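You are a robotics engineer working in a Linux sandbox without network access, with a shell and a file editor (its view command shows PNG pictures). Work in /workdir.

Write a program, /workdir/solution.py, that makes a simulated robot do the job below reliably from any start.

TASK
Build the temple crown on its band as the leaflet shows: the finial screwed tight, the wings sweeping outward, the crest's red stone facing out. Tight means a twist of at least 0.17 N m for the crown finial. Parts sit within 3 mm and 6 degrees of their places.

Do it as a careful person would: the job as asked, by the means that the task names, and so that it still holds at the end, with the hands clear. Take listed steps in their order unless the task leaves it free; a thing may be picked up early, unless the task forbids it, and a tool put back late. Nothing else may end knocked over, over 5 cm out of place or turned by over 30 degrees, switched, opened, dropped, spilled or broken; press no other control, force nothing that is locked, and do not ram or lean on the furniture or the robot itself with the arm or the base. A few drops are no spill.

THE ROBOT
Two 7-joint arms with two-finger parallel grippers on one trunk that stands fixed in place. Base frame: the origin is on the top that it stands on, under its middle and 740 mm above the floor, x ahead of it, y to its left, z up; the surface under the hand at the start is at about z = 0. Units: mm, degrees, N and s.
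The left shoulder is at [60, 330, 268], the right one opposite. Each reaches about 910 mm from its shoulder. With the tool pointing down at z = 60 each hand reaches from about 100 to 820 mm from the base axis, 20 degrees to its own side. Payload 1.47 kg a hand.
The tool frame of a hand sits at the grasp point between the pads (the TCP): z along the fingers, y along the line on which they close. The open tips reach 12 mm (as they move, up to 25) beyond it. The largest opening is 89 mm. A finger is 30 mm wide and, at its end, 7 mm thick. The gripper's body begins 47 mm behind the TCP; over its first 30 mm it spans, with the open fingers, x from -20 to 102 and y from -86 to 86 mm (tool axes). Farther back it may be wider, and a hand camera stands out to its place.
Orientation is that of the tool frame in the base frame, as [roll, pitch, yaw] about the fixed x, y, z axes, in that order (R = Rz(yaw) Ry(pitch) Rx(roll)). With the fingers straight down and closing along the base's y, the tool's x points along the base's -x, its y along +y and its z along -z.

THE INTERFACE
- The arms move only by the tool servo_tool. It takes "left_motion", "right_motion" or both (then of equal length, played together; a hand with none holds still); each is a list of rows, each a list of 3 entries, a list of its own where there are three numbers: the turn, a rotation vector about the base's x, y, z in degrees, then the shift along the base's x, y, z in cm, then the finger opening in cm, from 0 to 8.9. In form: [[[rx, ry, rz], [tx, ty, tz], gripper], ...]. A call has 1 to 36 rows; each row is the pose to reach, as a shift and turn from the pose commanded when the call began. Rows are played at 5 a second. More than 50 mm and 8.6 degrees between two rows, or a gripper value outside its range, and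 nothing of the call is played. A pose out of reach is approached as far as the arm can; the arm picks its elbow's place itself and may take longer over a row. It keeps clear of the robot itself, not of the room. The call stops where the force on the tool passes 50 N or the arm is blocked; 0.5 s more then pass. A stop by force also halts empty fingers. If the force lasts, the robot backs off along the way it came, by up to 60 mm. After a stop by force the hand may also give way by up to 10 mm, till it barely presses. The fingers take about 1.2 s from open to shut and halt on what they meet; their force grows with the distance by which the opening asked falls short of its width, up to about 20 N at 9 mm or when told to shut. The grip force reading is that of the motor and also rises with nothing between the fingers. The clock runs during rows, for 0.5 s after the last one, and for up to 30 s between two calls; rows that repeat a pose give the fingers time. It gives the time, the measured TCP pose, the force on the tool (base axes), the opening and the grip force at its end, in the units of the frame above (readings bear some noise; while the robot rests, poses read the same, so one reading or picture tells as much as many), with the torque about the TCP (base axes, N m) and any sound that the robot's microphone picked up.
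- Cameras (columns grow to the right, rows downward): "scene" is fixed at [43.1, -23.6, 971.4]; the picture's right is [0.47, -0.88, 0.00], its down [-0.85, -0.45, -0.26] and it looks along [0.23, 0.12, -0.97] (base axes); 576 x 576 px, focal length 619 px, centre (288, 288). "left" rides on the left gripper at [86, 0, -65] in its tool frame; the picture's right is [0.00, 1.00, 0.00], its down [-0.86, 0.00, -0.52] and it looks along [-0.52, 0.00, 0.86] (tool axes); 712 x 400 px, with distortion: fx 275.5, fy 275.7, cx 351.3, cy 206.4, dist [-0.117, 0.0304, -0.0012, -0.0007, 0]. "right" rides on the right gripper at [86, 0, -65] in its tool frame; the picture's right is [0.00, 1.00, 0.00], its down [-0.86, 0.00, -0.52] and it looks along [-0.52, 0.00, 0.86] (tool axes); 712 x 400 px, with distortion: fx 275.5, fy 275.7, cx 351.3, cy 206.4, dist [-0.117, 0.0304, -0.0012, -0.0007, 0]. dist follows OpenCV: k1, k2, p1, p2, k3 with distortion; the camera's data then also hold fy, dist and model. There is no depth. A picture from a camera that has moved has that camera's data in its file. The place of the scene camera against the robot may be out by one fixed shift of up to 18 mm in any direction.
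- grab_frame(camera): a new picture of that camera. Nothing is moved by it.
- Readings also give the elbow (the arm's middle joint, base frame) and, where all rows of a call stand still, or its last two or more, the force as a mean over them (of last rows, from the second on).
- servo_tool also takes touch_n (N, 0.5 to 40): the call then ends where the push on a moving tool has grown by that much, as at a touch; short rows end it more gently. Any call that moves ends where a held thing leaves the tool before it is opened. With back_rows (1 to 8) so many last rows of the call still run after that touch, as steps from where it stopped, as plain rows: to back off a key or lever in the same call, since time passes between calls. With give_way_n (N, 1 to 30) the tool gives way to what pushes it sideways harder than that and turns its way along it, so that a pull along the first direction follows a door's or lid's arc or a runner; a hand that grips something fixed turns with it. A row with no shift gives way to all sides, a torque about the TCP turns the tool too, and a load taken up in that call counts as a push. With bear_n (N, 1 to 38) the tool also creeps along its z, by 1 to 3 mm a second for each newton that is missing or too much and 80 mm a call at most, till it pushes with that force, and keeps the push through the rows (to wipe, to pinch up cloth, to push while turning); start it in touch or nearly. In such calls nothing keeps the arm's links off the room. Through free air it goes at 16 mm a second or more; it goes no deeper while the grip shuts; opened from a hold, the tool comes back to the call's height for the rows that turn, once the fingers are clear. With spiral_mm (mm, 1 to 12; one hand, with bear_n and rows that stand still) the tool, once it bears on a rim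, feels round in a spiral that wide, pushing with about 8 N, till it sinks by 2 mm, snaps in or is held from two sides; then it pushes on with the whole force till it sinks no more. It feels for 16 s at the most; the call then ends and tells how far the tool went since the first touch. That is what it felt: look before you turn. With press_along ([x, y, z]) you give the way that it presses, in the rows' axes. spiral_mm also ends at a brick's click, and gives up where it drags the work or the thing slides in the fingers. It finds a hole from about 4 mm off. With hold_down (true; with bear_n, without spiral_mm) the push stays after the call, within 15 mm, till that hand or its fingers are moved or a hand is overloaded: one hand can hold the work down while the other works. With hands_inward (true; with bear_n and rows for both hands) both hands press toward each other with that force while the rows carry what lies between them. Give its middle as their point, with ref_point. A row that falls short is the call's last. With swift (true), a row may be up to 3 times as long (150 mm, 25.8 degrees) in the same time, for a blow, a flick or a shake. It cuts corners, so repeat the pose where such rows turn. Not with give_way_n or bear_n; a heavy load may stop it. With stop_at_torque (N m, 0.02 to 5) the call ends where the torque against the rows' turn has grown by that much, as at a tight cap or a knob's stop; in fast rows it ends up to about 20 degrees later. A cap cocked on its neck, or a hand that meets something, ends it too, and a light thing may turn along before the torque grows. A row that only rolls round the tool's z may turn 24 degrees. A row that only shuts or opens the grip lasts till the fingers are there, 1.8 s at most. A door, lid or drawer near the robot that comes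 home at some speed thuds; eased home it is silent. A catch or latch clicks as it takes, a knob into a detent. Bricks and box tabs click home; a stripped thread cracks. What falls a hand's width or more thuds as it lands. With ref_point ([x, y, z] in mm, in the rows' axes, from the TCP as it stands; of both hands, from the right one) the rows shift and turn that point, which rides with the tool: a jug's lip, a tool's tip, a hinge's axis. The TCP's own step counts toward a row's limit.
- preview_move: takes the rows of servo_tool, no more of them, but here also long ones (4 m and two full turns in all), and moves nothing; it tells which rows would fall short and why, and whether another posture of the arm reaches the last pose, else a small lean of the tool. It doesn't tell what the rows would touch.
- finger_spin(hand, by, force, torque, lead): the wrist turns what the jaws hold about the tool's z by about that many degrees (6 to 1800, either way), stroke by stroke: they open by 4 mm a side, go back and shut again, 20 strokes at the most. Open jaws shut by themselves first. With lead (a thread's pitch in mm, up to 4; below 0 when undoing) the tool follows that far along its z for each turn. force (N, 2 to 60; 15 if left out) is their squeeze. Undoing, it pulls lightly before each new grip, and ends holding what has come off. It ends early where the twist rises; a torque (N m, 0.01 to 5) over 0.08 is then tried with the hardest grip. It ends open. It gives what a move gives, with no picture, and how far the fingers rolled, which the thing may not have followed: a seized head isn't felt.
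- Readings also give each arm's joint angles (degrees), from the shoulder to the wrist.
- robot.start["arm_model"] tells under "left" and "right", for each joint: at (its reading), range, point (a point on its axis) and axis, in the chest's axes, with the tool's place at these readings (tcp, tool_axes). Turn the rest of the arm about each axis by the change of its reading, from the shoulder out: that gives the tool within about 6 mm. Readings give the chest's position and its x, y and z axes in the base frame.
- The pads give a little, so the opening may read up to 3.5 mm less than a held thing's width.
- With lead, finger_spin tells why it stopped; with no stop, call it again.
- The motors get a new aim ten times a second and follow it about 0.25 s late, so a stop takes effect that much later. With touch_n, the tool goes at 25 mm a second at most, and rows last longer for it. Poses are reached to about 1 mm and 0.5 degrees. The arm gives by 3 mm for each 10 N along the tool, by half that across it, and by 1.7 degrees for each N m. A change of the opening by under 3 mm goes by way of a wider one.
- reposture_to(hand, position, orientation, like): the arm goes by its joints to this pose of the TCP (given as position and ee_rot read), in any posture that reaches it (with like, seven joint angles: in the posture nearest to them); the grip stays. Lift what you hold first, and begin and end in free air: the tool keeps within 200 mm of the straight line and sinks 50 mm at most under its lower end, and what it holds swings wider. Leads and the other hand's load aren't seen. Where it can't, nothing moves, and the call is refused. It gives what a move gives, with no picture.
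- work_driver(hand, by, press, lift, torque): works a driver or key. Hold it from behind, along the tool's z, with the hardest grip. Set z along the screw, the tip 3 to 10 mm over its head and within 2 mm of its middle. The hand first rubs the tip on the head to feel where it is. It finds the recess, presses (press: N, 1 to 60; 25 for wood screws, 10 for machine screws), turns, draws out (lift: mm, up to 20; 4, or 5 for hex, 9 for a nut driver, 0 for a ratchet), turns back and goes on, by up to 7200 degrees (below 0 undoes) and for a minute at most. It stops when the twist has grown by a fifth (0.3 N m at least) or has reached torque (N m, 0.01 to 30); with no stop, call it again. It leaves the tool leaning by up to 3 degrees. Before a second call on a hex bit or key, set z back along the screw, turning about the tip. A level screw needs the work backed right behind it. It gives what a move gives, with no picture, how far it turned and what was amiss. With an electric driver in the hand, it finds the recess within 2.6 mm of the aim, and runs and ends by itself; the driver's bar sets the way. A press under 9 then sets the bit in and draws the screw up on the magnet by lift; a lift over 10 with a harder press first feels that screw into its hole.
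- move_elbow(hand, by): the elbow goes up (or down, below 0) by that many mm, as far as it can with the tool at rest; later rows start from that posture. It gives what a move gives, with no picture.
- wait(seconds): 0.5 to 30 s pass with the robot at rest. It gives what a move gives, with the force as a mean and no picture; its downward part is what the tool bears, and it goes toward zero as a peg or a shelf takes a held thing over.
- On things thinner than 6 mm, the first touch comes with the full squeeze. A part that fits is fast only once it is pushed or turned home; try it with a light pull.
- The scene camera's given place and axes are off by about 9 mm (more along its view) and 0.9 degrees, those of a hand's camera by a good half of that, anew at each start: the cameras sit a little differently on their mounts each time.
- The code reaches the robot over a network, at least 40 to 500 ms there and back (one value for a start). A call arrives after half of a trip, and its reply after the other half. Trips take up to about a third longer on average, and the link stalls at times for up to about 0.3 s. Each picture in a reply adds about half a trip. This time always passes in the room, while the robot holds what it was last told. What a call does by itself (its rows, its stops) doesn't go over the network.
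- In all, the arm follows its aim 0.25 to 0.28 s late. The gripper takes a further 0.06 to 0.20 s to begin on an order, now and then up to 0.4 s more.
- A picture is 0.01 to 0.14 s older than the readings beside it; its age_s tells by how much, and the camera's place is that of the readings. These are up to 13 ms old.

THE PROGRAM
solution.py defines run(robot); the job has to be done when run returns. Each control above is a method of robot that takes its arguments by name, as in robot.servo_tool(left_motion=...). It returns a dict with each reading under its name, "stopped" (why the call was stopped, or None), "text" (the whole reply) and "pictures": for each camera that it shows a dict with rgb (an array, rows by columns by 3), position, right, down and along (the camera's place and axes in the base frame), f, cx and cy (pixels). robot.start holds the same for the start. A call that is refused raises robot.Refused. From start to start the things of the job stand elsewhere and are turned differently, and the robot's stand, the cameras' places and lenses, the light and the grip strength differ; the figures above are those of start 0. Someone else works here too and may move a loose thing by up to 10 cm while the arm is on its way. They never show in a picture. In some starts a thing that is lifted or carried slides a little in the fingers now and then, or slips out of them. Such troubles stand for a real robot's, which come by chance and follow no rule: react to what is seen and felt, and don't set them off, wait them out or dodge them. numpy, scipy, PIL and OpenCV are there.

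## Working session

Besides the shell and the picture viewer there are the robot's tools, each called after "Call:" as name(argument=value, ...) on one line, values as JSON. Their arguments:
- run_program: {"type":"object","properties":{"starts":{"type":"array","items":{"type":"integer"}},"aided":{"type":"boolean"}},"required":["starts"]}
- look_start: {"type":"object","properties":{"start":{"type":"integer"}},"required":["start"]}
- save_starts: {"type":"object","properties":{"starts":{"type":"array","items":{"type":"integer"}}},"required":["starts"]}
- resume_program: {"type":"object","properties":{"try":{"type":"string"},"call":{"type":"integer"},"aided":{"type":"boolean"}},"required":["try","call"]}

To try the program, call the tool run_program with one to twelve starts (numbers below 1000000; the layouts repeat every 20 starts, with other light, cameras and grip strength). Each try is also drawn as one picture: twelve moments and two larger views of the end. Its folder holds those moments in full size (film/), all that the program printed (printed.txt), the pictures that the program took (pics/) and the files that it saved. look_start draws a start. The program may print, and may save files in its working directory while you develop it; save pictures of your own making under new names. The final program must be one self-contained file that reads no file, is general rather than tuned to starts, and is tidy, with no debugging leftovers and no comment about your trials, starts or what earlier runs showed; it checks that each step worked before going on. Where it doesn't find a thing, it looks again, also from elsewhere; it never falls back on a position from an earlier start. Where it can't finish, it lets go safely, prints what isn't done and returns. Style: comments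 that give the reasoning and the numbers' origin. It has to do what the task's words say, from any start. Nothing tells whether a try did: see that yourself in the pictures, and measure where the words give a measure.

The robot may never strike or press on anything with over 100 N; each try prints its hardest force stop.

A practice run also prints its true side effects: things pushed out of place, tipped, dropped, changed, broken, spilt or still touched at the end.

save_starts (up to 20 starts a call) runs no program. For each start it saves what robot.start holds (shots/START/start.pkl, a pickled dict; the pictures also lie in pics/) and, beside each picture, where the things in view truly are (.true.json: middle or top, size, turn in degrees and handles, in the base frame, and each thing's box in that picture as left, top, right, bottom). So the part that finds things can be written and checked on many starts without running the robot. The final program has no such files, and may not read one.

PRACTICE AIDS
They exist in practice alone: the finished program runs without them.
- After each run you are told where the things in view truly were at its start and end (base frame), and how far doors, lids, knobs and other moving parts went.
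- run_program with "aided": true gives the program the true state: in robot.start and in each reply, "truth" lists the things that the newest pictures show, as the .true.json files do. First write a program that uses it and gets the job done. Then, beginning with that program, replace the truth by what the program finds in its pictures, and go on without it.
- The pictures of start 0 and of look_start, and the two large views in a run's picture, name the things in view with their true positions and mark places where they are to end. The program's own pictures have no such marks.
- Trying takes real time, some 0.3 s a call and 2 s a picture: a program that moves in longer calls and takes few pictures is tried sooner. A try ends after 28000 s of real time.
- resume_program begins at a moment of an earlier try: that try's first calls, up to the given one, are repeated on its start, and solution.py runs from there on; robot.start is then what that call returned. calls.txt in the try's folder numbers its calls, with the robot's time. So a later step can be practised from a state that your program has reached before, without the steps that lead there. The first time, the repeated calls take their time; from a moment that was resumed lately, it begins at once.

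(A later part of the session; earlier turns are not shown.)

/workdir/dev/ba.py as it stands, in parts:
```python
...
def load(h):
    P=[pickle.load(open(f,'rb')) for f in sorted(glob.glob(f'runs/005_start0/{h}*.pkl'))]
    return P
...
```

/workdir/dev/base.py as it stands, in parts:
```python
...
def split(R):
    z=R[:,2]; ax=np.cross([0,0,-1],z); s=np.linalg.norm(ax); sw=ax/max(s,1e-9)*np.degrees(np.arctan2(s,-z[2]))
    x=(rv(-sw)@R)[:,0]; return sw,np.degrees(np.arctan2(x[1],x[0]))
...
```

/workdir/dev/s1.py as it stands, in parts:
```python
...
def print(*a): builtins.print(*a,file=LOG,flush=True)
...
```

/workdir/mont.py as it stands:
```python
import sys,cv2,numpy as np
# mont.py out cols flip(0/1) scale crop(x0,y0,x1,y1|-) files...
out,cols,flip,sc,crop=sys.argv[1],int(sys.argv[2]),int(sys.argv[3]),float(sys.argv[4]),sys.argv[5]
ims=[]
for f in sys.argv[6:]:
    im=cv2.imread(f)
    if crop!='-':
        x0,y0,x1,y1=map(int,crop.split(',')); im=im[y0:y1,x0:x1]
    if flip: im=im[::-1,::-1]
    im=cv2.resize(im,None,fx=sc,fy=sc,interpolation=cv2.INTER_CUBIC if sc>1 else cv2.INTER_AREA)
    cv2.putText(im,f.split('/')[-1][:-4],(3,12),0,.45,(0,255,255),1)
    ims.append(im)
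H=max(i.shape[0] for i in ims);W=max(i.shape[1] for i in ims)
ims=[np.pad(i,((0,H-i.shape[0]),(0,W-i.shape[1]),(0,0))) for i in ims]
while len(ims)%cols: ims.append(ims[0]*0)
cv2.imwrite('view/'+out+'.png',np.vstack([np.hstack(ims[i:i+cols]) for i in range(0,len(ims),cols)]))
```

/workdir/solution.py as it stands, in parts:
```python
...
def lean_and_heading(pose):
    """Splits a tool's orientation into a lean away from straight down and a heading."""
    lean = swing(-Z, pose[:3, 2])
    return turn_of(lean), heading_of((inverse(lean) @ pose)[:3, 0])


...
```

Call:
run_program(starts=[1,5,6,8,10,11,12,14,18,19], aided=true)

```text
start 1: the program ran to its end; ended at 92 s after 41 calls; force stops 0; side effects: none; picture: runs/011_start1/film.png
truly, at the start (base frame, mm): bedded crown band middle [245.0, -37.0, 85.0], turned -80.0 degrees; large crown tier middle [164.0, 199.0, 28.0], turned -70.0 degrees; medium crown tier middle [451.0, -14.0, 26.0], turned -57.0 degrees; small crown tier middle [192.0, -179.0, 24.0], turned -120.0 degrees; round crown fan middle [355.0, -250.0, 60.0], turned -90.0 degrees; leaf crest middle [195.0, -250.0, 48.0], turned -90.0 degrees; crown wing middle [275.0, -205.0, 46.0], turned -90.0 degrees; crown wing middle [275.0, -305.0, 46.0], turned -90.0 degrees; crown finial middle [430.0, 226.0, 33.0], turned -70.0 degrees; crown leaflet middle [623.0, 41.0, 133.0], turned -90.0 degrees; red work board middle [320.0, -50.0, 13.0], turned -90.0 degrees; folded blue t-shirt middle [346.0, -536.0, 29.0], turned -89.0 degrees; folded blue t-shirt middle [359.0, -534.0, 9.0], turned -91.0 degrees; blue work t-shirt middle [299.0, 391.0, 50.0]; yellow polishing cloth middle [541.0, 341.0, 20.0]
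truly, at the end (base frame, mm): bedded crown band middle [245.0, -37.0, 85.0], turned -80.0 degrees; large crown tier middle [164.0, 199.0, 28.0], turned -70.0 degrees; medium crown tier middle [451.0, -14.0, 26.0], turned -57.0 degrees; small crown tier middle [192.0, -179.0, 24.0], turned -120.0 degrees; round crown fan middle [355.0, -250.0, 60.0], turned -90.0 degrees; leaf crest middle [195.0, -250.0, 48.0], turned -90.0 degrees; crown wing middle [275.0, -205.0, 46.0], turned -90.0 degrees; crown wing middle [275.0, -305.0, 46.0], turned -90.0 degrees; crown finial middle [430.0, 226.0, 33.0], turned -70.0 degrees; folded blue t-shirt middle [346.0, -536.0, 29.0], turned -89.0 degrees; blue work t-shirt middle [299.0, 391.0, 50.0]; folded blue t-shirt middle [359.0, -534.0, 9.0], turned -91.0 degrees; wooden cloth tray middle [355.0, 595.0, 10.0], turned 0.0 degrees; washing basket middle [385.0, 394.0, 30.0], turned -90.0 degrees; pink polishing cloth middle [539.0, 445.0, 27.0]; yellow polishing cloth middle [541.0, 341.0, 20.0]

start 5: the program crashed; ended at 15 s after 9 calls; force stops 0; side effects: none; picture: runs/011_start5/film.png
truly, at the start (base frame, mm): bedded crown band middle [246.0, -83.0, 85.0], turned 14.0 degrees; large crown tier middle [371.0, 109.0, 28.0], turned 168.0 degrees; medium crown tier middle [147.0, 90.0, 21.0], turned -22.0 degrees; small crown tier middle [363.0, 215.0, 24.0], turned -86.0 degrees; round crown fan middle [355.0, -250.0, 60.0], turned -90.0 degrees; leaf crest middle [195.0, -250.0, 48.0], turned -90.0 degrees; crown wing middle [275.0, -205.0, 46.0], turned -90.0 degrees; crown wing middle [275.0, -305.0, 46.0], turned -90.0 degrees; crown finial middle [191.0, 157.0, 33.0], turned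 -82.0 degrees; crown leaflet middle [598.0, -15.0, 133.0], turned -90.0 degrees; red work board middle [320.0, -50.0, 13.0], turned -90.0 degrees; folded blue t-shirt middle [346.0, -536.0, 29.0], turned -89.0 degrees; folded blue t-shirt middle [359.0, -534.0, 9.0], turned -91.0 degrees; blue work t-shirt middle [299.0, 391.0, 50.0]; yellow polishing cloth middle [541.0, 341.0, 20.0]; washing basket middle [385.0, 394.0, 30.0], turned -90.0 degrees
truly, at the end (base frame, mm): bedded crown band middle [246.0, -83.0, 85.0], turned 14.0 degrees; large crown tier middle [371.0, 109.0, 28.0], turned 168.0 degrees; small crown tier middle [363.0, 215.0, 24.0], turned -86.0 degrees; round crown fan middle [355.0, -250.0, 60.0], turned -90.0 degrees; leaf crest middle [195.0, -250.0, 48.0], turned -90.0 degrees; crown wing middle [275.0, -205.0, 46.0], turned -90.0 degrees; crown wing middle [275.0, -305.0, 46.0], turned -90.0 degrees; blue work t-shirt middle [299.0, 391.0, 50.0]; wooden cloth tray middle [355.0, 595.0, 10.0], turned 0.0 degrees; washing basket middle [385.0, 394.0, 30.0], turned -90.0 degrees; folded blue t-shirt middle [346.0, -536.0, 29.0], turned -89.0 degrees; folded blue t-shirt middle [359.0, -534.0, 9.0], turned -91.0 degrees; pink polishing cloth middle [539.0, 445.0, 27.0]; crown leaflet middle [598.0, -15.0, 133.0], turned -90.0 degrees; yellow polishing cloth middle [541.0, 341.0, 20.0]; red work board middle [320.0, -50.0, 13.0], turned -90.0 degrees
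Traceback (most recent call last):
  File "solution.py", line 410, in run
    arm.park(solids)
    ~~~~~~~~^^^^^^^^
  File "solution.py", line 370, in park
    self.travel(goal, solids)
    ~~~~~~~~~~~^^^^^^^^^^^^^^
  File "solution.py", line 350, in travel
    raise Trouble(f"the {self.side} arm has no route")
<run_path>.Trouble: the right arm has no route

start 6: the program ran to its end; ended at 95 s after 42 calls; force stops 0; side effects: none; picture: runs/011_start6/film.png
truly, at the start (base frame, mm): bedded crown band middle [311.0, -62.0, 85.0], turned -68.0 degrees; large crown tier middle [131.0, -102.0, 21.0], turned 8.0 degrees; medium crown tier middle [134.0, 59.0, 14.0], turned -57.0 degrees; small crown tier middle [315.0, 126.0, 24.0], turned 134.0 degrees; round crown fan middle [355.0, -250.0, 60.0], turned -90.0 degrees; leaf crest middle [195.0, -250.0, 48.0], turned -90.0 degrees; crown wing middle [275.0, -205.0, 46.0], turned -90.0 degrees; crown wing middle [275.0, -305.0, 46.0], turned -90.0 degrees; crown finial middle [235.0, 220.0, 33.0], turned -94.0 degrees; folded blue t-shirt middle [345.0, -536.0, 29.0], turned -90.0 degrees; folded blue t-shirt middle [359.0, -534.0, 9.0], turned -91.0 degrees; red work board middle [320.0, -50.0, 13.0], turned -90.0 degrees; crown leaflet middle [601.0, -105.0, 133.0], turned -90.0 degrees; yellow polishing cloth middle [541.0, 341.0, 20.0]; blue work t-shirt middle [299.0, 390.0, 50.0]; washing basket middle [385.0, 394.0, 30.0], turned -90.0 degrees
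truly, at the end (base frame, mm): bedded crown band middle [311.0, -62.0, 85.0], turned -68.0 degrees; large crown tier middle [131.0, -102.0, 21.0], turned 8.0 degrees; medium crown tier middle [134.0, 59.0, 14.0], turned -57.0 degrees; small crown tier middle [315.0, 126.0, 24.0], turned 134.0 degrees; round crown fan middle [355.0, -250.0, 60.0], turned -90.0 degrees; leaf crest middle [195.0, -250.0, 48.0], turned -90.0 degrees; crown wing middle [275.0, -205.0, 46.0], turned -90.0 degrees; crown wing middle [275.0, -305.0, 46.0], turned -90.0 degrees; crown finial middle [235.0, 220.0, 33.0], turned -94.0 degrees; folded blue t-shirt middle [345.0, -536.0, 29.0], turned -90.0 degrees; blue work t-shirt middle [299.0, 390.0, 50.0]; folded blue t-shirt middle [359.0, -534.0, 9.0], turned -91.0 degrees; wooden cloth tray middle [355.0, 595.0, 10.0], turned 0.0 degrees; washing basket middle [385.0, 394.0, 30.0], turned -90.0 degrees; pink polishing cloth middle [539.0, 444.0, 27.0]; yellow polishing cloth middle [541.0, 341.0, 20.0]

start 8: the program ran to its end; ended at 98 s after 43 calls; force stops 0; side effects: none; picture: runs/011_start8/film.png
truly, at the start (base frame, mm): bedded crown band middle [190.0, 10.0, 85.0], turned 34.0 degrees; large crown tier middle [399.0, 5.0, 28.0], turned -59.0 degrees; medium crown tier middle [213.0, 165.0, 26.0], turned -36.0 degrees; small crown tier middle [310.0, -131.0, 24.0], turned -170.0 degrees; round crown fan middle [355.0, -200.0, 60.0], turned -90.0 degrees; leaf crest middle [195.0, -200.0, 48.0], turned -90.0 degrees; crown wing middle [275.0, -155.0, 46.0], turned -90.0 degrees; crown wing middle [275.0, -255.0, 46.0], turned -90.0 degrees; crown finial middle [438.0, 168.0, 33.0], turned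 -87.0 degrees; crown leaflet middle [594.0, 17.0, 133.0], turned -90.0 degrees; red work board middle [320.0, 0.0, 13.0], turned -90.0 degrees; yellow polishing cloth middle [541.0, 391.0, 20.0]; blue work t-shirt middle [299.0, 441.0, 50.0]; washing basket middle [385.0, 444.0, 30.0], turned -90.0 degrees; pink polishing cloth middle [539.0, 495.0, 27.0]
truly, at the end (base frame, mm): bedded crown band middle [190.0, 10.0, 85.0], turned 34.0 degrees; large crown tier middle [399.0, 5.0, 28.0], turned -59.0 degrees; medium crown tier middle [213.0, 165.0, 26.0], turned -36.0 degrees; small crown tier middle [310.0, -131.0, 24.0], turned -170.0 degrees; round crown fan middle [355.0, -200.0, 60.0], turned -90.0 degrees; leaf crest middle [195.0, -200.0, 48.0], turned -90.0 degrees; crown wing middle [275.0, -155.0, 46.0], turned -90.0 degrees; crown wing middle [275.0, -255.0, 46.0], turned -90.0 degrees; crown finial middle [438.0, 168.0, 33.0], turned -87.0 degrees; blue work t-shirt middle [299.0, 441.0, 50.0]; folded blue t-shirt middle [346.0, -486.0, 29.0], turned -89.0 degrees; folded blue t-shirt middle [359.0, -484.0, 9.0], turned -91.0 degrees; washing basket middle [385.0, 444.0, 30.0], turned -90.0 degrees; wooden cloth tray middle [355.0, 645.0, 10.0], turned 0.0 degrees; pink polishing cloth middle [539.0, 495.0, 27.0]; yellow polishing cloth middle [541.0, 391.0, 20.0]

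start 10: the program ran to its end; ended at 96 s after 43 calls; force stops 0; side effects: none; picture: runs/011_start10/film.png
truly, at the start (base frame, mm): bedded crown band middle [372.0, 6.0, 85.0], turned -179.0 degrees; large crown tier middle [139.0, 110.0, 22.0], turned 175.0 degrees; medium crown tier middle [340.0, 170.0, 26.0], turned -141.0 degrees; small crown tier middle [395.0, 274.0, 24.0], turned 45.0 degrees; round crown fan middle [355.0, -150.0, 60.0], turned -90.0 degrees; leaf crest middle [195.0, -150.0, 48.0], turned -90.0 degrees; crown wing middle [275.0, -105.0, 46.0], turned -90.0 degrees; crown wing middle [275.0, -205.0, 46.0], turned -90.0 degrees; crown finial middle [251.0, 131.0, 33.0], turned -36.0 degrees; crown leaflet middle [603.0, 52.0, 133.0], turned -89.0 degrees; red work board middle [320.0, 50.0, 13.0], turned -90.0 degrees; yellow polishing cloth middle [541.0, 441.0, 20.0]; blue work t-shirt middle [299.0, 491.0, 50.0]; washing basket middle [385.0, 494.0, 30.0], turned -90.0 degrees; folded blue t-shirt middle [346.0, -436.0, 29.0], turned -89.0 degrees; folded blue t-shirt middle [359.0, -434.0, 9.0], turned -91.0 degrees
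truly, at the end (base frame, mm): bedded crown band middle [372.0, 6.0, 85.0], turned -179.0 degrees; large crown tier middle [139.0, 110.0, 22.0], turned 175.0 degrees; medium crown tier middle [340.0, 170.0, 26.0], turned -141.0 degrees; small crown tier middle [395.0, 274.0, 24.0], turned 45.0 degrees; round crown fan middle [355.0, -150.0, 60.0], turned -90.0 degrees; leaf crest middle [195.0, -150.0, 48.0], turned -90.0 degrees; crown wing middle [275.0, -105.0, 46.0], turned -90.0 degrees; crown wing middle [275.0, -205.0, 46.0], turned -90.0 degrees; crown finial middle [251.0, 131.0, 33.0], turned -36.0 degrees; blue work t-shirt middle [299.0, 491.0, 50.0]; folded blue t-shirt middle [346.0, -436.0, 29.0], turned -89.0 degrees; washing basket middle [385.0, 494.0, 30.0], turned -90.0 degrees; folded blue t-shirt middle [359.0, -434.0, 9.0], turned -91.0 degrees; wooden cloth tray middle [355.0, 695.0, 10.0], turned 0.0 degrees

start 11: the program ran to its end; ended at 86 s after 44 calls; force stops 0; side effects: none; picture: runs/011_start11/film.png
truly, at the start (base frame, mm): bedded crown band middle [167.0, -112.0, 85.0], turned -105.0 degrees; large crown tier middle [350.0, -127.0, 28.0], turned 7.0 degrees; medium crown tier middle [124.0, 46.0, 14.0], turned -126.0 degrees; small crown tier middle [177.0, 173.0, 24.0], turned -9.0 degrees; round crown fan middle [355.0, -250.0, 60.0], turned -90.0 degrees; leaf crest middle [195.0, -250.0, 48.0], turned -90.0 degrees; crown wing middle [275.0, -205.0, 46.0], turned -90.0 degrees; crown wing middle [275.0, -305.0, 46.0], turned -90.0 degrees; crown finial middle [398.0, 241.0, 33.0], turned -104.0 degrees; red work board middle [320.0, -50.0, 13.0], turned -90.0 degrees; crown leaflet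 middle [608.0, -37.0, 133.0], turned -88.0 degrees; folded blue t-shirt middle [346.0, -536.0, 29.0], turned -89.0 degrees; folded blue t-shirt middle [359.0, -534.0, 9.0], turned -91.0 degrees
truly, at the end (base frame, mm): bedded crown band middle [167.0, -112.0, 85.0], turned -105.0 degrees; large crown tier middle [350.0, -127.0, 28.0], turned 7.0 degrees; medium crown tier middle [124.0, 46.0, 14.0], turned -126.0 degrees; small crown tier middle [177.0, 173.0, 24.0], turned -9.0 degrees; round crown fan middle [355.0, -250.0, 60.0], turned -90.0 degrees; leaf crest middle [195.0, -250.0, 48.0], turned -90.0 degrees; crown wing middle [275.0, -205.0, 46.0], turned -90.0 degrees; crown wing middle [275.0, -305.0, 46.0], turned -90.0 degrees; crown finial middle [398.0, 241.0, 33.0], turned -104.0 degrees; folded blue t-shirt middle [346.0, -536.0, 29.0], turned -89.0 degrees; blue work t-shirt middle [299.0, 391.0, 50.0]; folded blue t-shirt middle [359.0, -534.0, 9.0], turned -91.0 degrees; wooden cloth tray middle [355.0, 595.0, 10.0], turned 0.0 degrees; washing basket middle [385.0, 394.0, 30.0], turned -90.0 degrees; pink polishing cloth middle [539.0, 445.0, 27.0]; yellow polishing cloth middle [541.0, 341.0, 20.0]

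start 12: the program ran to its end; ended at 102 s after 44 calls; force stops 0; side effects: none; picture: runs/011_start12/film.png
truly, at the start (base frame, mm): bedded crown band middle [222.0, -73.0, 85.0], turned 104.0 degrees; large crown tier middle [415.0, 93.0, 28.0], turned 179.0 degrees; medium crown tier middle [389.0, 230.0, 26.0], turned 116.0 degrees; small crown tier middle [412.0, -42.0, 24.0], turned -118.0 degrees; round crown fan middle [355.0, -250.0, 60.0], turned -90.0 degrees; leaf crest middle [195.0, -250.0, 48.0], turned -90.0 degrees; crown wing middle [275.0, -205.0, 46.0], turned -90.0 degrees; crown wing middle [275.0, -305.0, 46.0], turned -90.0 degrees; crown finial middle [427.0, 155.0, 33.0], turned -88.0 degrees; crown leaflet middle [609.0, -100.0, 133.0], turned -91.0 degrees; red work board middle [320.0, -50.0, 13.0], turned -90.0 degrees; yellow polishing cloth middle [541.0, 341.0, 20.0]; washing basket middle [385.0, 394.0, 30.0], turned -90.0 degrees; blue work t-shirt middle [299.0, 390.0, 50.0]; pink polishing cloth middle [539.0, 444.0, 27.0]
truly, at the end (base frame, mm): bedded crown band middle [222.0, -73.0, 85.0], turned 104.0 degrees; large crown tier middle [415.0, 93.0, 28.0], turned 179.0 degrees; medium crown tier middle [389.0, 230.0, 26.0], turned 116.0 degrees; small crown tier middle [412.0, -42.0, 24.0], turned -118.0 degrees; round crown fan middle [355.0, -250.0, 60.0], turned -90.0 degrees; leaf crest middle [195.0, -250.0, 48.0], turned -90.0 degrees; crown wing middle [275.0, -205.0, 46.0], turned -90.0 degrees; crown wing middle [275.0, -305.0, 46.0], turned -90.0 degrees; crown finial middle [427.0, 155.0, 33.0], turned -88.0 degrees; folded blue t-shirt middle [345.0, -536.0, 29.0], turned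 -90.0 degrees; blue work t-shirt middle [299.0, 390.0, 50.0]; folded blue t-shirt middle [359.0, -534.0, 9.0], turned -91.0 degrees; wooden cloth tray middle [355.0, 595.0, 10.0], turned 0.0 degrees; washing basket middle [385.0, 394.0, 30.0], turned -90.0 degrees; pink polishing cloth middle [539.0, 444.0, 27.0]; yellow polishing cloth middle [541.0, 341.0, 20.0]

start 14: the program ran to its end; ended at 86 s after 43 calls; force stops 0; side effects: none; picture: runs/011_start14/film.png
truly, at the start (base frame, mm): bedded crown band middle [380.0, 137.0, 85.0], turned 171.0 degrees; large crown tier middle [169.0, 182.0, 28.0], turned -163.0 degrees; medium crown tier middle [440.0, 5.0, 26.0], turned 65.0 degrees; small crown tier middle [102.0, -97.0, 12.0], turned 53.0 degrees; round crown fan middle [355.0, -250.0, 60.0], turned -90.0 degrees; leaf crest middle [195.0, -250.0, 48.0], turned -90.0 degrees; crown wing middle [275.0, -205.0, 46.0], turned -90.0 degrees; crown wing middle [275.0, -305.0, 46.0], turned -90.0 degrees; crown finial middle [122.0, 109.0, 21.0], turned -67.0 degrees; crown leaflet middle [610.0, -16.0, 133.0], turned -87.0 degrees; red work board middle [320.0, -50.0, 13.0], turned -90.0 degrees; yellow polishing cloth middle [541.0, 341.0, 20.0]; blue work t-shirt middle [299.0, 391.0, 50.0]; washing basket middle [385.0, 394.0, 30.0], turned -90.0 degrees; folded blue t-shirt middle [346.0, -536.0, 29.0], turned -89.0 degrees; pink polishing cloth middle [539.0, 445.0, 27.0]
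truly, at the end (base frame, mm): bedded crown band middle [380.0, 137.0, 85.0], turned 171.0 degrees; large crown tier middle [169.0, 182.0, 28.0], turned -163.0 degrees; medium crown tier middle [440.0, 5.0, 26.0], turned 65.0 degrees; small crown tier middle [102.0, -97.0, 12.0], turned 53.0 degrees; round crown fan middle [355.0, -250.0, 60.0], turned -90.0 degrees; leaf crest middle [195.0, -250.0, 48.0], turned -90.0 degrees; crown wing middle [275.0, -205.0, 46.0], turned -90.0 degrees; crown wing middle [275.0, -305.0, 46.0], turned -90.0 degrees; crown finial middle [122.0, 109.0, 21.0], turned -67.0 degrees; folded blue t-shirt middle [346.0, -536.0, 29.0], turned -89.0 degrees; blue work t-shirt middle [299.0, 391.0, 50.0]; folded blue t-shirt middle [359.0, -534.0, 9.0], turned -91.0 degrees; wooden cloth tray middle [355.0, 595.0, 10.0], turned 0.0 degrees; washing basket middle [385.0, 394.0, 30.0], turned -90.0 degrees; pink polishing cloth middle [539.0, 445.0, 27.0]; yellow polishing cloth middle [541.0, 341.0, 20.0]

start 18: the program ran to its end; ended at 96 s after 41 calls; force stops 0; side effects: none; picture: runs/011_start18/film.png
truly, at the start (base frame, mm): bedded crown band middle [370.0, 37.0, 85.0], turned -85.0 degrees; large crown tier middle [385.0, 291.0, 28.0], turned -156.0 degrees; medium crown tier middle [168.0, 56.0, 26.0], turned -14.0 degrees; small crown tier middle [115.0, -102.0, 12.0], turned 92.0 degrees; round crown fan middle [355.0, -150.0, 60.0], turned -90.0 degrees; leaf crest middle [195.0, -150.0, 48.0], turned -90.0 degrees; crown wing middle [275.0, -105.0, 46.0], turned -90.0 degrees; crown wing middle [275.0, -205.0, 46.0], turned -90.0 degrees; crown finial middle [132.0, 150.0, 21.0],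 turned -27.0 degrees; crown leaflet middle [618.0, 57.0, 133.0], turned -91.0 degrees; red work board middle [320.0, 50.0, 13.0], turned -90.0 degrees; folded blue t-shirt middle [346.0, -436.0, 29.0], turned -89.0 degrees; folded blue t-shirt middle [359.0, -434.0, 9.0], turned -91.0 degrees; yellow polishing cloth middle [541.0, 441.0, 20.0]; blue work t-shirt middle [299.0, 491.0, 50.0]; washing basket middle [385.0, 494.0, 30.0], turned -90.0 degrees
truly, at the end (base frame, mm): bedded crown band middle [370.0, 37.0, 85.0], turned -85.0 degrees; large crown tier middle [385.0, 291.0, 28.0], turned -156.0 degrees; medium crown tier middle [168.0, 56.0, 26.0], turned -14.0 degrees; small crown tier middle [115.0, -102.0, 12.0], turned 92.0 degrees; round crown fan middle [355.0, -150.0, 60.0], turned -90.0 degrees; leaf crest middle [195.0, -150.0, 48.0], turned -90.0 degrees; crown wing middle [275.0, -105.0, 46.0], turned -90.0 degrees; crown wing middle [275.0, -205.0, 46.0], turned -90.0 degrees; crown finial middle [132.0, 150.0, 21.0], turned -27.0 degrees; blue work t-shirt middle [299.0, 491.0, 50.0]; folded blue t-shirt middle [346.0, -436.0, 29.0], turned -89.0 degrees; washing basket middle [385.0, 494.0, 30.0], turned -90.0 degrees; folded blue t-shirt middle [359.0, -434.0, 9.0], turned -91.0 degrees; wooden cloth tray middle [355.0, 695.0, 10.0], turned 0.0 degrees; pink polishing cloth middle [539.0, 545.0, 27.0]; yellow polishing cloth middle [541.0, 441.0, 20.0]

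start 19: the program ran to its end; ended at 93 s after 44 calls; force stops 0; side effects: none; picture: runs/011_start19/film.png
truly, at the start (base frame, mm): bedded crown band middle [342.0, -89.0, 85.0], turned 104.0 degrees; large crown tier middle [133.0, 9.0, 22.0], turned 170.0 degrees; medium crown tier middle [230.0, 157.0, 26.0], turned 47.0 degrees; small crown tier middle [341.0, -228.0, 24.0], turned -96.0 degrees; round crown fan middle [355.0, -300.0, 60.0], turned -90.0 degrees; leaf crest middle [195.0, -300.0, 48.0], turned -90.0 degrees; crown wing middle [275.0, -255.0, 46.0], turned -90.0 degrees; crown wing middle [275.0, -355.0, 46.0], turned -90.0 degrees; crown finial middle [294.0, 132.0, 33.0], turned 81.0 degrees; folded blue t-shirt middle [345.0, -586.0, 29.0], turned -90.0 degrees; folded blue t-shirt middle [359.0, -584.0, 9.0], turned -91.0 degrees; red work board middle [320.0, -100.0, 13.0], turned -90.0 degrees; blue work t-shirt middle [299.0, 340.0, 50.0]; crown leaflet middle [608.0, -179.0, 133.0], turned -90.0 degrees; yellow polishing cloth middle [541.0, 291.0, 20.0]; washing basket middle [385.0, 344.0, 30.0], turned -90.0 degrees
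truly, at the end (base frame, mm): bedded crown band middle [342.0, -89.0, 85.0], turned 104.0 degrees; large crown tier middle [133.0, 9.0, 22.0], turned 170.0 degrees; medium crown tier middle [230.0, 157.0, 26.0], turned 47.0 degrees; small crown tier middle [341.0, -228.0, 24.0], turned -96.0 degrees; round crown fan middle [355.0, -300.0, 60.0], turned -90.0 degrees; leaf crest middle [195.0, -300.0, 48.0], turned -90.0 degrees; crown wing middle [275.0, -255.0, 46.0], turned -90.0 degrees; crown wing middle [275.0, -355.0, 46.0], turned -90.0 degrees; crown finial middle [294.0, 132.0, 33.0], turned 81.0 degrees; folded blue t-shirt middle [345.0, -586.0, 29.0], turned -90.0 degrees; folded blue t-shirt middle [359.0, -584.0, 9.0], turned -91.0 degrees; wooden cloth tray middle [355.0, 545.0, 10.0], turned 0.0 degrees; blue work t-shirt middle [299.0, 340.0, 50.0]; washing basket middle [385.0, 344.0, 30.0], turned -90.0 degrees; pink polishing cloth middle [539.0, 394.0, 27.0]; stamped ingot middle [355.0, 820.0, 8.0], turned -80.0 degrees
```

```bash
cd /workdir; grep -c TROUBLE runs/011*/log.txt; cat > dev/mk.py <<'E'
import pickle,sys,cv2,numpy as np
d=pickle.load(open(sys.argv[1]+'/data.pkl','rb'))
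ims=[cv2.resize(v['rgb'][::-1,::-1,::-1],None,fx=.6,fy=.6,interpolation=cv2.INTER_AREA) for v in d['views']]
cv2.imwrite('view/a.png',np.vstack([np.hstack(ims[i:i+4]) for i in range(0,16,4)]))
E
python3 dev/mk.py runs/011_start19
```

```text
runs/011_start1/log.txt:0
runs/011_start10/log.txt:0
runs/011_start11/log.txt:3
runs/011_start12/log.txt:0
runs/011_start14/log.txt:0
runs/011_start18/log.txt:0
runs/011_start19/log.txt:0
runs/011_start5/log.txt:8
runs/011_start6/log.txt:0
runs/011_start8/log.txt:0
```

View /workdir/view/a.png

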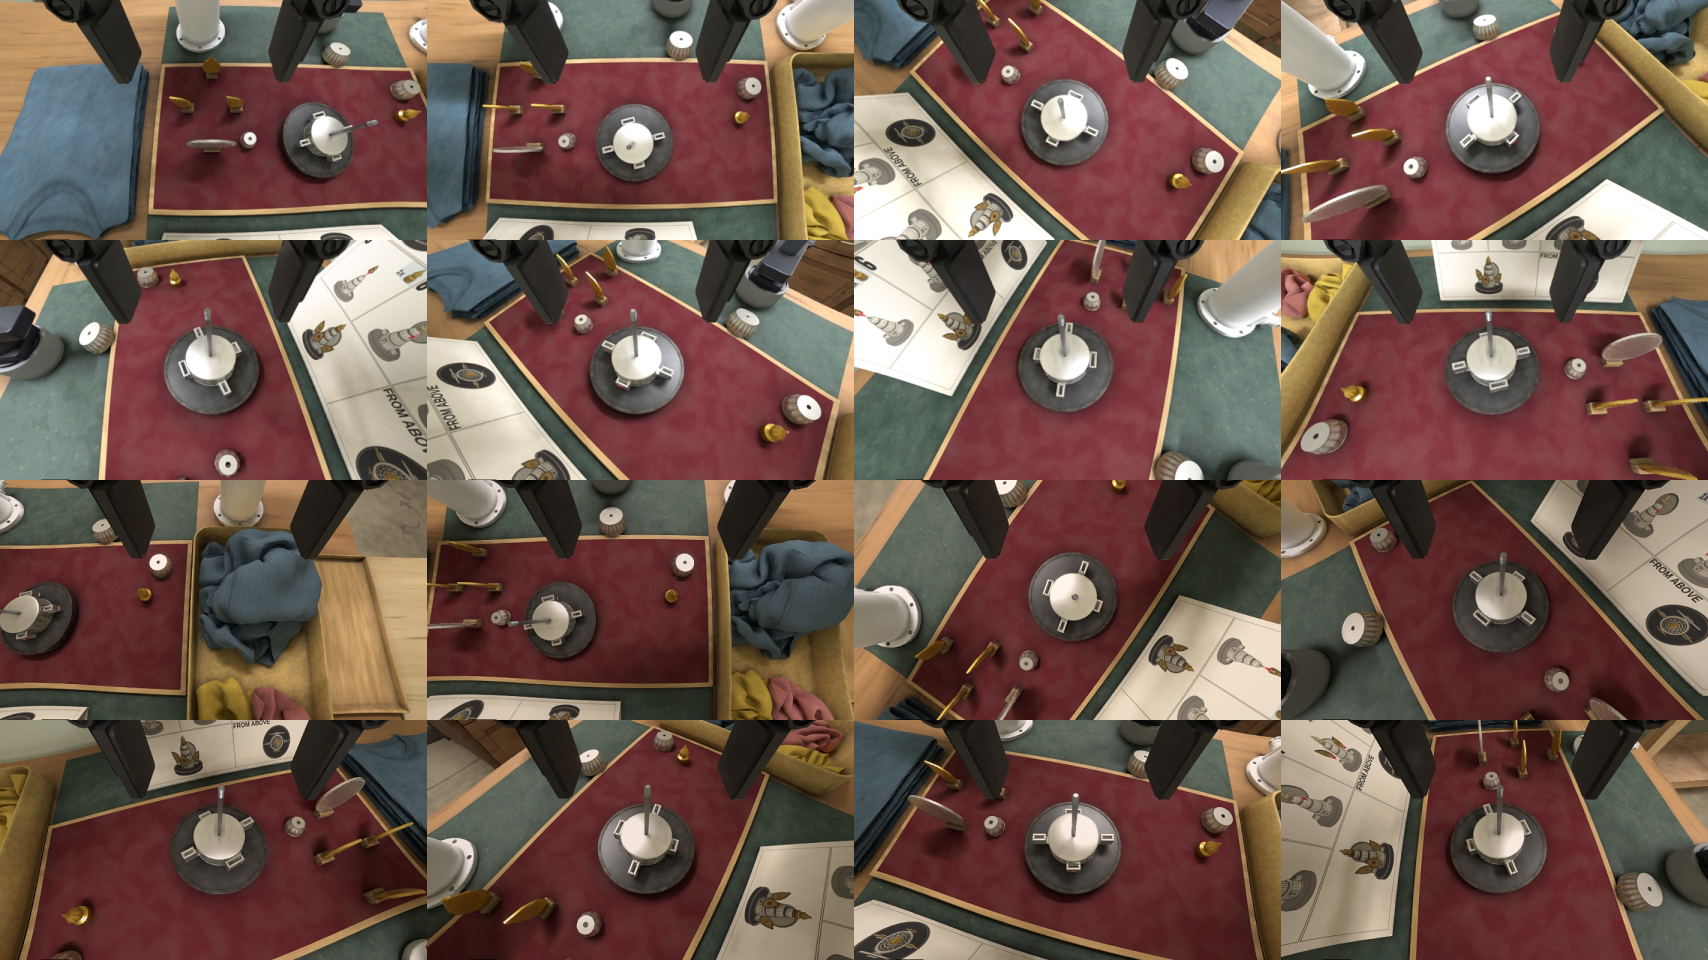

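```bash
cd /workdir; cut -c1-190 runs/011_start5/log.txt | head -4; grep -B1 -A1 TROUBLE runs/011_start11/log.txt | cut -c1-190; python3 -c "
import pickle
for s in range(20):
    d=pickle.load(open(f'shots/{s}/start.pkl','rb')); print(s,d['left_joint angles'],d['right_joint angles'],d['left_ee_rot'],d['right_ee_rot'])" | awk 'NR==6||NR==7||NR==12||NR==17||NR==18||NR==20'
```

```text
TROUBLE the right arm has no route
over r 1 spare 22 room 48 [ 323.4 -300.   260.9] err [144.4 -37.9  16.8] [  70.  -30.  -59.  121.  -26.   77. -159.] [  8. -59.   1. 159.  -2.  65.   8.] bias [-1.1  0.3 -0.3] 0.0
TROUBLE the right arm has no route
over r 0 spare 30 room 48 [277.6 -80.  262.7] err [ 190.2 -257.9   15. ] [  70.  -30.  -59.  121.  -26.   77. -159.] [ 57. -40.   4. 151. -22.  58.  71.] bias [-1.1  0.3 -0.3] 0.0
orbit l 0 spare 34 room 20 [146.5 -96.9 203.3] err [-0.   0.9 -0.2] [ 103.   -2.  -26.  123.    2.   64. -140.] [  77.   -2.   -0.  123.    4.   63. -141.] bias [-0.4 -0.4 -0.9] 72.4
TROUBLE the left arm fell short of its goal
orbit l 2 spare 59 room 20 [ 173.  -136.7  203.3] err [-12.6  18.3  15.3] [ 98.  -2. -21. 121.   1.  61. -67.] [ 76.   0.   0. 122.  -0.  53.  -0.] bias [-0.3 -0.6 -0.9] 75.8
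TROUBLE the left arm fell short of its goal
orbit l 2 spare 56 room 20 [ 179.8 -113.4  205. ] err [-19.5  -4.9  13.6] [ 98.  -2. -21. 121.   1.  61. -66.] [ 79.  -3.   0. 125. -12.  55.  79.] bias [-0.4 -0.5 -1. ] 76.8
TROUBLE the left arm fell short of its goal
orbit l 0 spare 34 room 20 [178.3 -89.2 203.3] err [-18.  -29.2  15.3] [ 98.  -2. -21. 121.   1.  61. -66.] [ 76.  -2.   0. 123.  -4.  63. 141.] bias [-0.4 -0.5 -1. ] 77.8
5 [36.8, -14.1, 0.5, 120.0, 0.1, 74.1, -142.7] [70.1, -30.1, -58.9, 121.3, -26.2, 76.9, -158.6] [180.0, 0.0, 180.0] [180.0, 0.0, 180.0]
6 [35.9, -11.0, 3.3, 115.0, 0.7, 75.8, -141.1] [-101.1, -20.5, 41.4, 123.1, 13.9, 73.2, 114.3] [-179.9, 0.1, 180.0] [179.9, -0.1, -180.0]
11 [41.9, -18.3, 4.6, 111.7, 1.5, 86.5, -133.8] [73.9, -42.3, -42.6, 126.9, -27.2, 87.3, -138.9] [180.0, 0.0, -180.0] [180.0, 0.0, 180.0]
16 [15.2, 3.0, 14.8, 101.1, -0.8, 76.0, -149.9] [-57.4, -25.2, 45.3, 124.2, 18.3, 74.9, 160.1] [180.0, 0.0, 180.0] [-180.0, 0.0, -180.0]
17 [24.4, 7.2, 15.2, 93.2, -1.9, 79.9, -140.1] [-68.5, -23.7, 35.5, 123.2, 13.9, 76.9, 141.4] [-180.0, 0.0, -180.0] [180.0, 0.0, 180.0]
19 [40.0, -11.8, -1.0, 111.7, -0.2, 80.1, -141.0] [-102.5, -20.3, 39.5, 121.2, 13.2, 75.2, 111.8] [-180.0, 0.0, -180.0] [179.9, -0.1, -180.0]
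```

```bash
cd /workdir; tail -14 runs/011_start11/calls.txt | cut -c1-300; ls runs/011_start11/film; python3 mont.py a 3 0 .8 - runs/011_start11/film/*0[89]*.png runs/011_start11/film/*10*.png
```

```text
31 67.9 s move_elbow
32 68.0 s grab_frame
33 71.5 s servo_tool
34 72.4 s move_elbow
35 72.5 s grab_frame
36 75.8 s servo_tool
37 75.9 s grab_frame
38 76.8 s servo_tool
39 76.9 s grab_frame
40 77.8 s servo_tool
41 77.9 s grab_frame
42 84.2 s servo_tool
43 85.7 s move_elbow
44 85.7 s grab_frame
00_0s.png
01_7s.png
02_21s.png
03_29s.png
04_34s.png
05_43s.png
06_58s.png
07_63s.png
08_72s.png
09_77s.png
10_86s.png
11_86s.png
```

View /workdir/runs/011_start11/film.png

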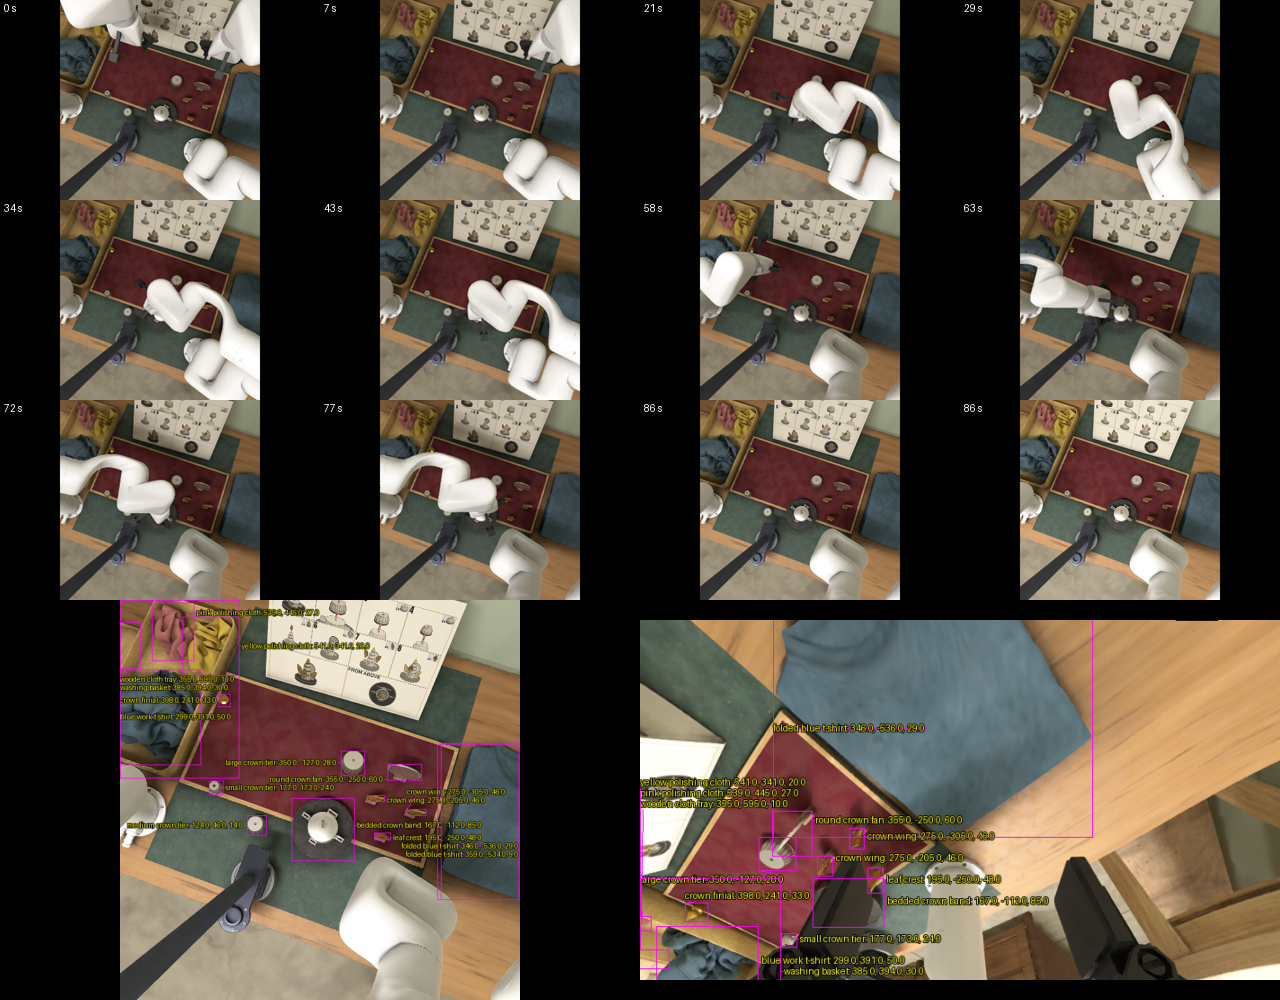

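```bash
cd /workdir; cat > dev/s2.py <<'E'
import time
np.set_printoptions(precision=1,suppress=True,linewidth=200)
def run(robot):
    r=robot.wait(seconds=.5)
    p0=np.array(r['left_position']); R0=np.eye(4); R0[:3,:3]=Rotation.from_euler('xyz',r['left_ee_rot'],degrees=True).as_matrix()
    h0=lean_and_heading(R0)[1]
    for rows in ([[[0,0,h*k/4],[(173-p0[0])/40*k,(-137-p0[1])/40*k,0],8.9] for k in range(1,5)] for h in (140,-140)):
        t=time.time(); q=robot.preview_move(left_motion=rows); print(time.time()-t,{k:v for k,v in q.items() if k!='pictures'})
    q=robot.servo_tool(left_motion=[[[0,0,7*k],[(173-p0[0])/200*k,(-137-p0[1])/200*k,0],8.9] for k in range(1,21)])
    print(q['stopped'],[l for l in q['text'].split('\n') if not l.startswith(('left_','right_','chest'))])
E
cat dev/src/10*.py dev/src/20*.py dev/src/30*.py dev/s2.py > solution.py
```

```text
(no output)
```

Call:
resume_program(try="011_start11", call=34, aided=true)

```text
start 11: the program ran to its end; ended at 76 s after 4 calls; force stops 0; side effects: none; picture: runs/012_start11/film.png
truly, at the start (base frame, mm): bedded crown band middle [167.0, -112.0, 85.0], turned -105.0 degrees; large crown tier middle [350.0, -127.0, 28.0], turned 7.0 degrees; medium crown tier middle [124.0, 46.0, 14.0], turned -126.0 degrees; small crown tier middle [177.0, 173.0, 24.0], turned -9.0 degrees; round crown fan middle [355.0, -250.0, 60.0], turned -90.0 degrees; leaf crest middle [195.0, -250.0, 48.0], turned -90.0 degrees; crown wing middle [275.0, -205.0, 46.0], turned -90.0 degrees; crown wing middle [275.0, -305.0, 46.0], turned -90.0 degrees; crown finial middle [398.0, 241.0, 33.0], turned -104.0 degrees; red work board middle [320.0, -50.0, 13.0], turned -90.0 degrees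; crown leaflet middle [608.0, -37.0, 133.0], turned -88.0 degrees; folded blue t-shirt middle [346.0, -536.0, 29.0], turned -89.0 degrees; folded blue t-shirt middle [359.0, -534.0, 9.0], turned -91.0 degrees
truly, at the end (base frame, mm): bedded crown band middle [167.0, -112.0, 85.0], turned -105.0 degrees; large crown tier middle [350.0, -127.0, 28.0], turned 7.0 degrees; medium crown tier middle [124.0, 46.0, 14.0], turned -126.0 degrees; small crown tier middle [177.0, 173.0, 24.0], turned -9.0 degrees; round crown fan middle [355.0, -250.0, 60.0], turned -90.0 degrees; leaf crest middle [195.0, -250.0, 48.0], turned -90.0 degrees; crown wing middle [275.0, -205.0, 46.0], turned -90.0 degrees; crown wing middle [275.0, -305.0, 46.0], turned -90.0 degrees; crown finial middle [398.0, 241.0, 33.0], turned -104.0 degrees; red work board middle [320.0, -50.0, 13.0], turned -90.0 degrees; folded blue t-shirt middle [346.0, -536.0, 29.0], turned -89.0 degrees; folded blue t-shirt middle [359.0, -534.0, 9.0], turned -91.0 degrees
}, {'name': 'folded blue t-shirt', 'centre': [359.0, -534.0, 9.0], 'size': [286.0, 372.0, 20.0], 'yaw': -91.0, 'tilt': 0, 'foot_top_z': [-4.0, 22.0]}]}
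0.2689347267150879 {'stopped': None, 'text': 'left hand would fall short: row 3, 4 (row 3: joint 7 at its end (1 is at the shoulder); short by 7.0 mm and 16.0 degrees; another posture of the arm reaches the last pose)', 'left hand would fall short': 'row 3, 4 (row 3: joint 7 at its end (1 is at the shoulder); short by 7.0 mm and 16.0 degrees; another posture of the arm reaches the last pose)', 'truth': [{'name': 'bedded crown band', 'centre': [167.0, -112.0, 85.0], 'size': [150.0, 150.0, 146.0], 'yaw': -105.0, 'tilt': 0, 'foot_top_z': [12.0, 158.0]}, {'name': 'large crown tier', 'centre': [350.0, -127.0, 28.0], 'size': [56.0, 56.0, 31.0], 'yaw': 7.0, 'tilt': 0, 'foot_top_z': [12.0, 43.0]}, {'name': 'medium crown tier', 'centre': [124.0, 46.0, 14.0], 'size': [44.0, 44.0, 27.0], 'yaw': -126.0, 'tilt': 0, 'foot_top_z': [0.0, 27.0]}, {'name': 'small crown tier', 'centre': [177.0, 173.0, 24.0], 'size': [32.0, 32.0, 23.0], 'yaw': -9.0, 'tilt': 0, 'foot_top_z': [12.0, 35.0]}, {'name': 'round crown fan', 'centre': [355.0, -250.0, 60.0], 'size': [82.0, 4.0, 94.0], 'yaw': -90.0, 'tilt': 0, 'foot_top_z': [13.0, 107.0]}, {'name': 'leaf crest', 'centre': [195.0, -250.0, 48.0], 'size': [39.0, 4.0, 69.0], 'yaw': -90.0, 'tilt': 0, 'foot_top_z': [13.0, 82.0]}, {'name': 'crown wing', 'centre': [275.0, -205.0, 46.0], 'size': [36.0, 4.0, 65.0], 'yaw': -90.0, 'tilt': 0, 'foot_top_z': [13.0, 78.0]}, {'name': 'crown wing', 'centre': [275.0, -305.0, 46.0], 'size': [36.0, 4.0, 65.0], 'yaw': -90.0, 'tilt': 0, 'foot_top_z': [13.0, 78.0]}, {'name': 'crown finial', 'centre': [398.0, 241.0, 33.0], 'size': [25.0, 25.0, 42.0], 'yaw': -104.0, 'tilt': 0, 'foot_top_z': [12.0, 54.0]}, {'name': 'red work board', 'centre': [320.0, -50.0, 13.0], 'size': [640.0, 320.0, 26.0], 'yaw': -90.0, 'tilt': 0, 'foot_top_z':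 [0.0, 26.0]}, {'name': 'folded blue t-shirt', 'centre': [346.0, -536.0, 29.0], 'size': [286.0, 372.0, 20.0], 'yaw': -89.0, 'tilt': 0, 'foot_top_z': [20.0, 39.0]}, {'name': 'folded blue t-shirt', 'centre': [359.0, -534.0, 9.0], 'size': [286.0, 372.0, 20.0], 'yaw': -91.0, 'tilt': 0, 'foot_top_z': [-4.0, 22.0]}]}
None ['clock: 76.3', 'left hand out of reach, approached as far as the arm can: row 14 (row 14: the arm would meet the other arm; short by 2.0 mm and 7.0 degrees)', "left joints allow a turn about the tool's z of: [0.0, -220.0]"]
```

```bash
cd /workdir; cat > dev/m5.py <<'E'
import cv2,numpy as np,pickle
def crop(f,x,y,w,h,sc):
    im=cv2.imread(f)[::-1,::-1]; return cv2.resize(im[y-h//2:y+h//2,x-w//2:x+w//2],None,fx=sc,fy=sc,interpolation=cv2.INTER_CUBIC)
r='runs/008_start12/'
a=[crop(r+'large_near.png',365,150,200,200,2.5),crop(r+'medium_near.png',372,115,140,140,500/140),crop(r+'crown_near.png',375,110,125,125,4),crop(r+'crown_near.png',372,230,200,200,2.5),crop('runs/004_start0/band4.png',360,210,166,166,500/166),crop('runs/004_start0/band5.png',360,195,166,166,500/166)]
a=[i[:499,:499] for i in a]
cv2.imwrite('view/a.png',np.vstack([np.hstack(a[:3]),np.hstack(a[3:])]))
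E
python3 dev/m5.py
```

```text
Traceback (most recent call last):
  File "/workdir/dev/m5.py", line 7, in <module>
    cv2.imwrite('view/a.png',np.vstack([np.hstack(a[:3]),np.hstack(a[3:])]))
                                        ~~~~~~~~~^^^^^^^
ValueError: all the input array dimensions except for the concatenation axis must match exactly, but along dimension 0, the array at index 0 has size 499 and the array at index 2 has size 496
```

View /workdir/view/a.png

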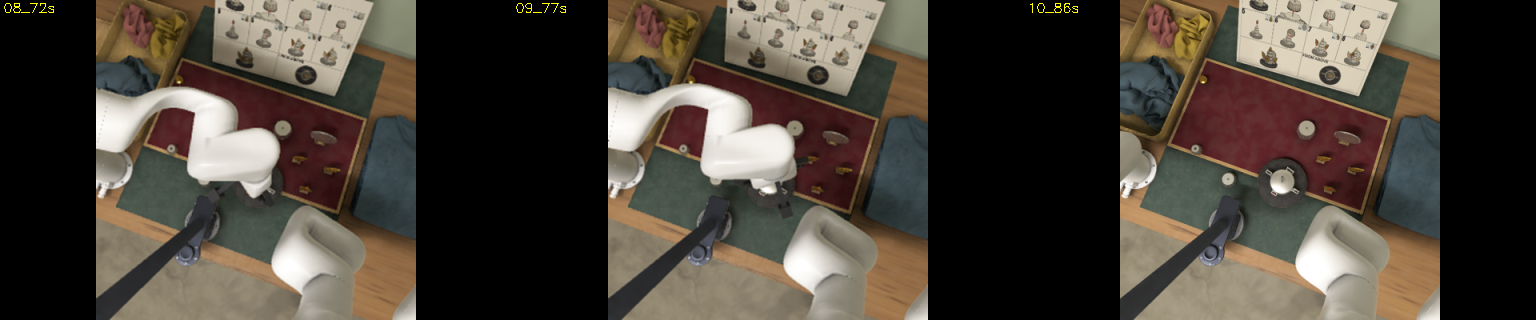

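```bash
cd /workdir; sed -i 's/a=\[i\[:499,:499\] for i in a\]/a=[cv2.resize(i,(500,500)) for i in a]/' dev/m5.py; python3 dev/m5.py
```

```text
(no output)
```

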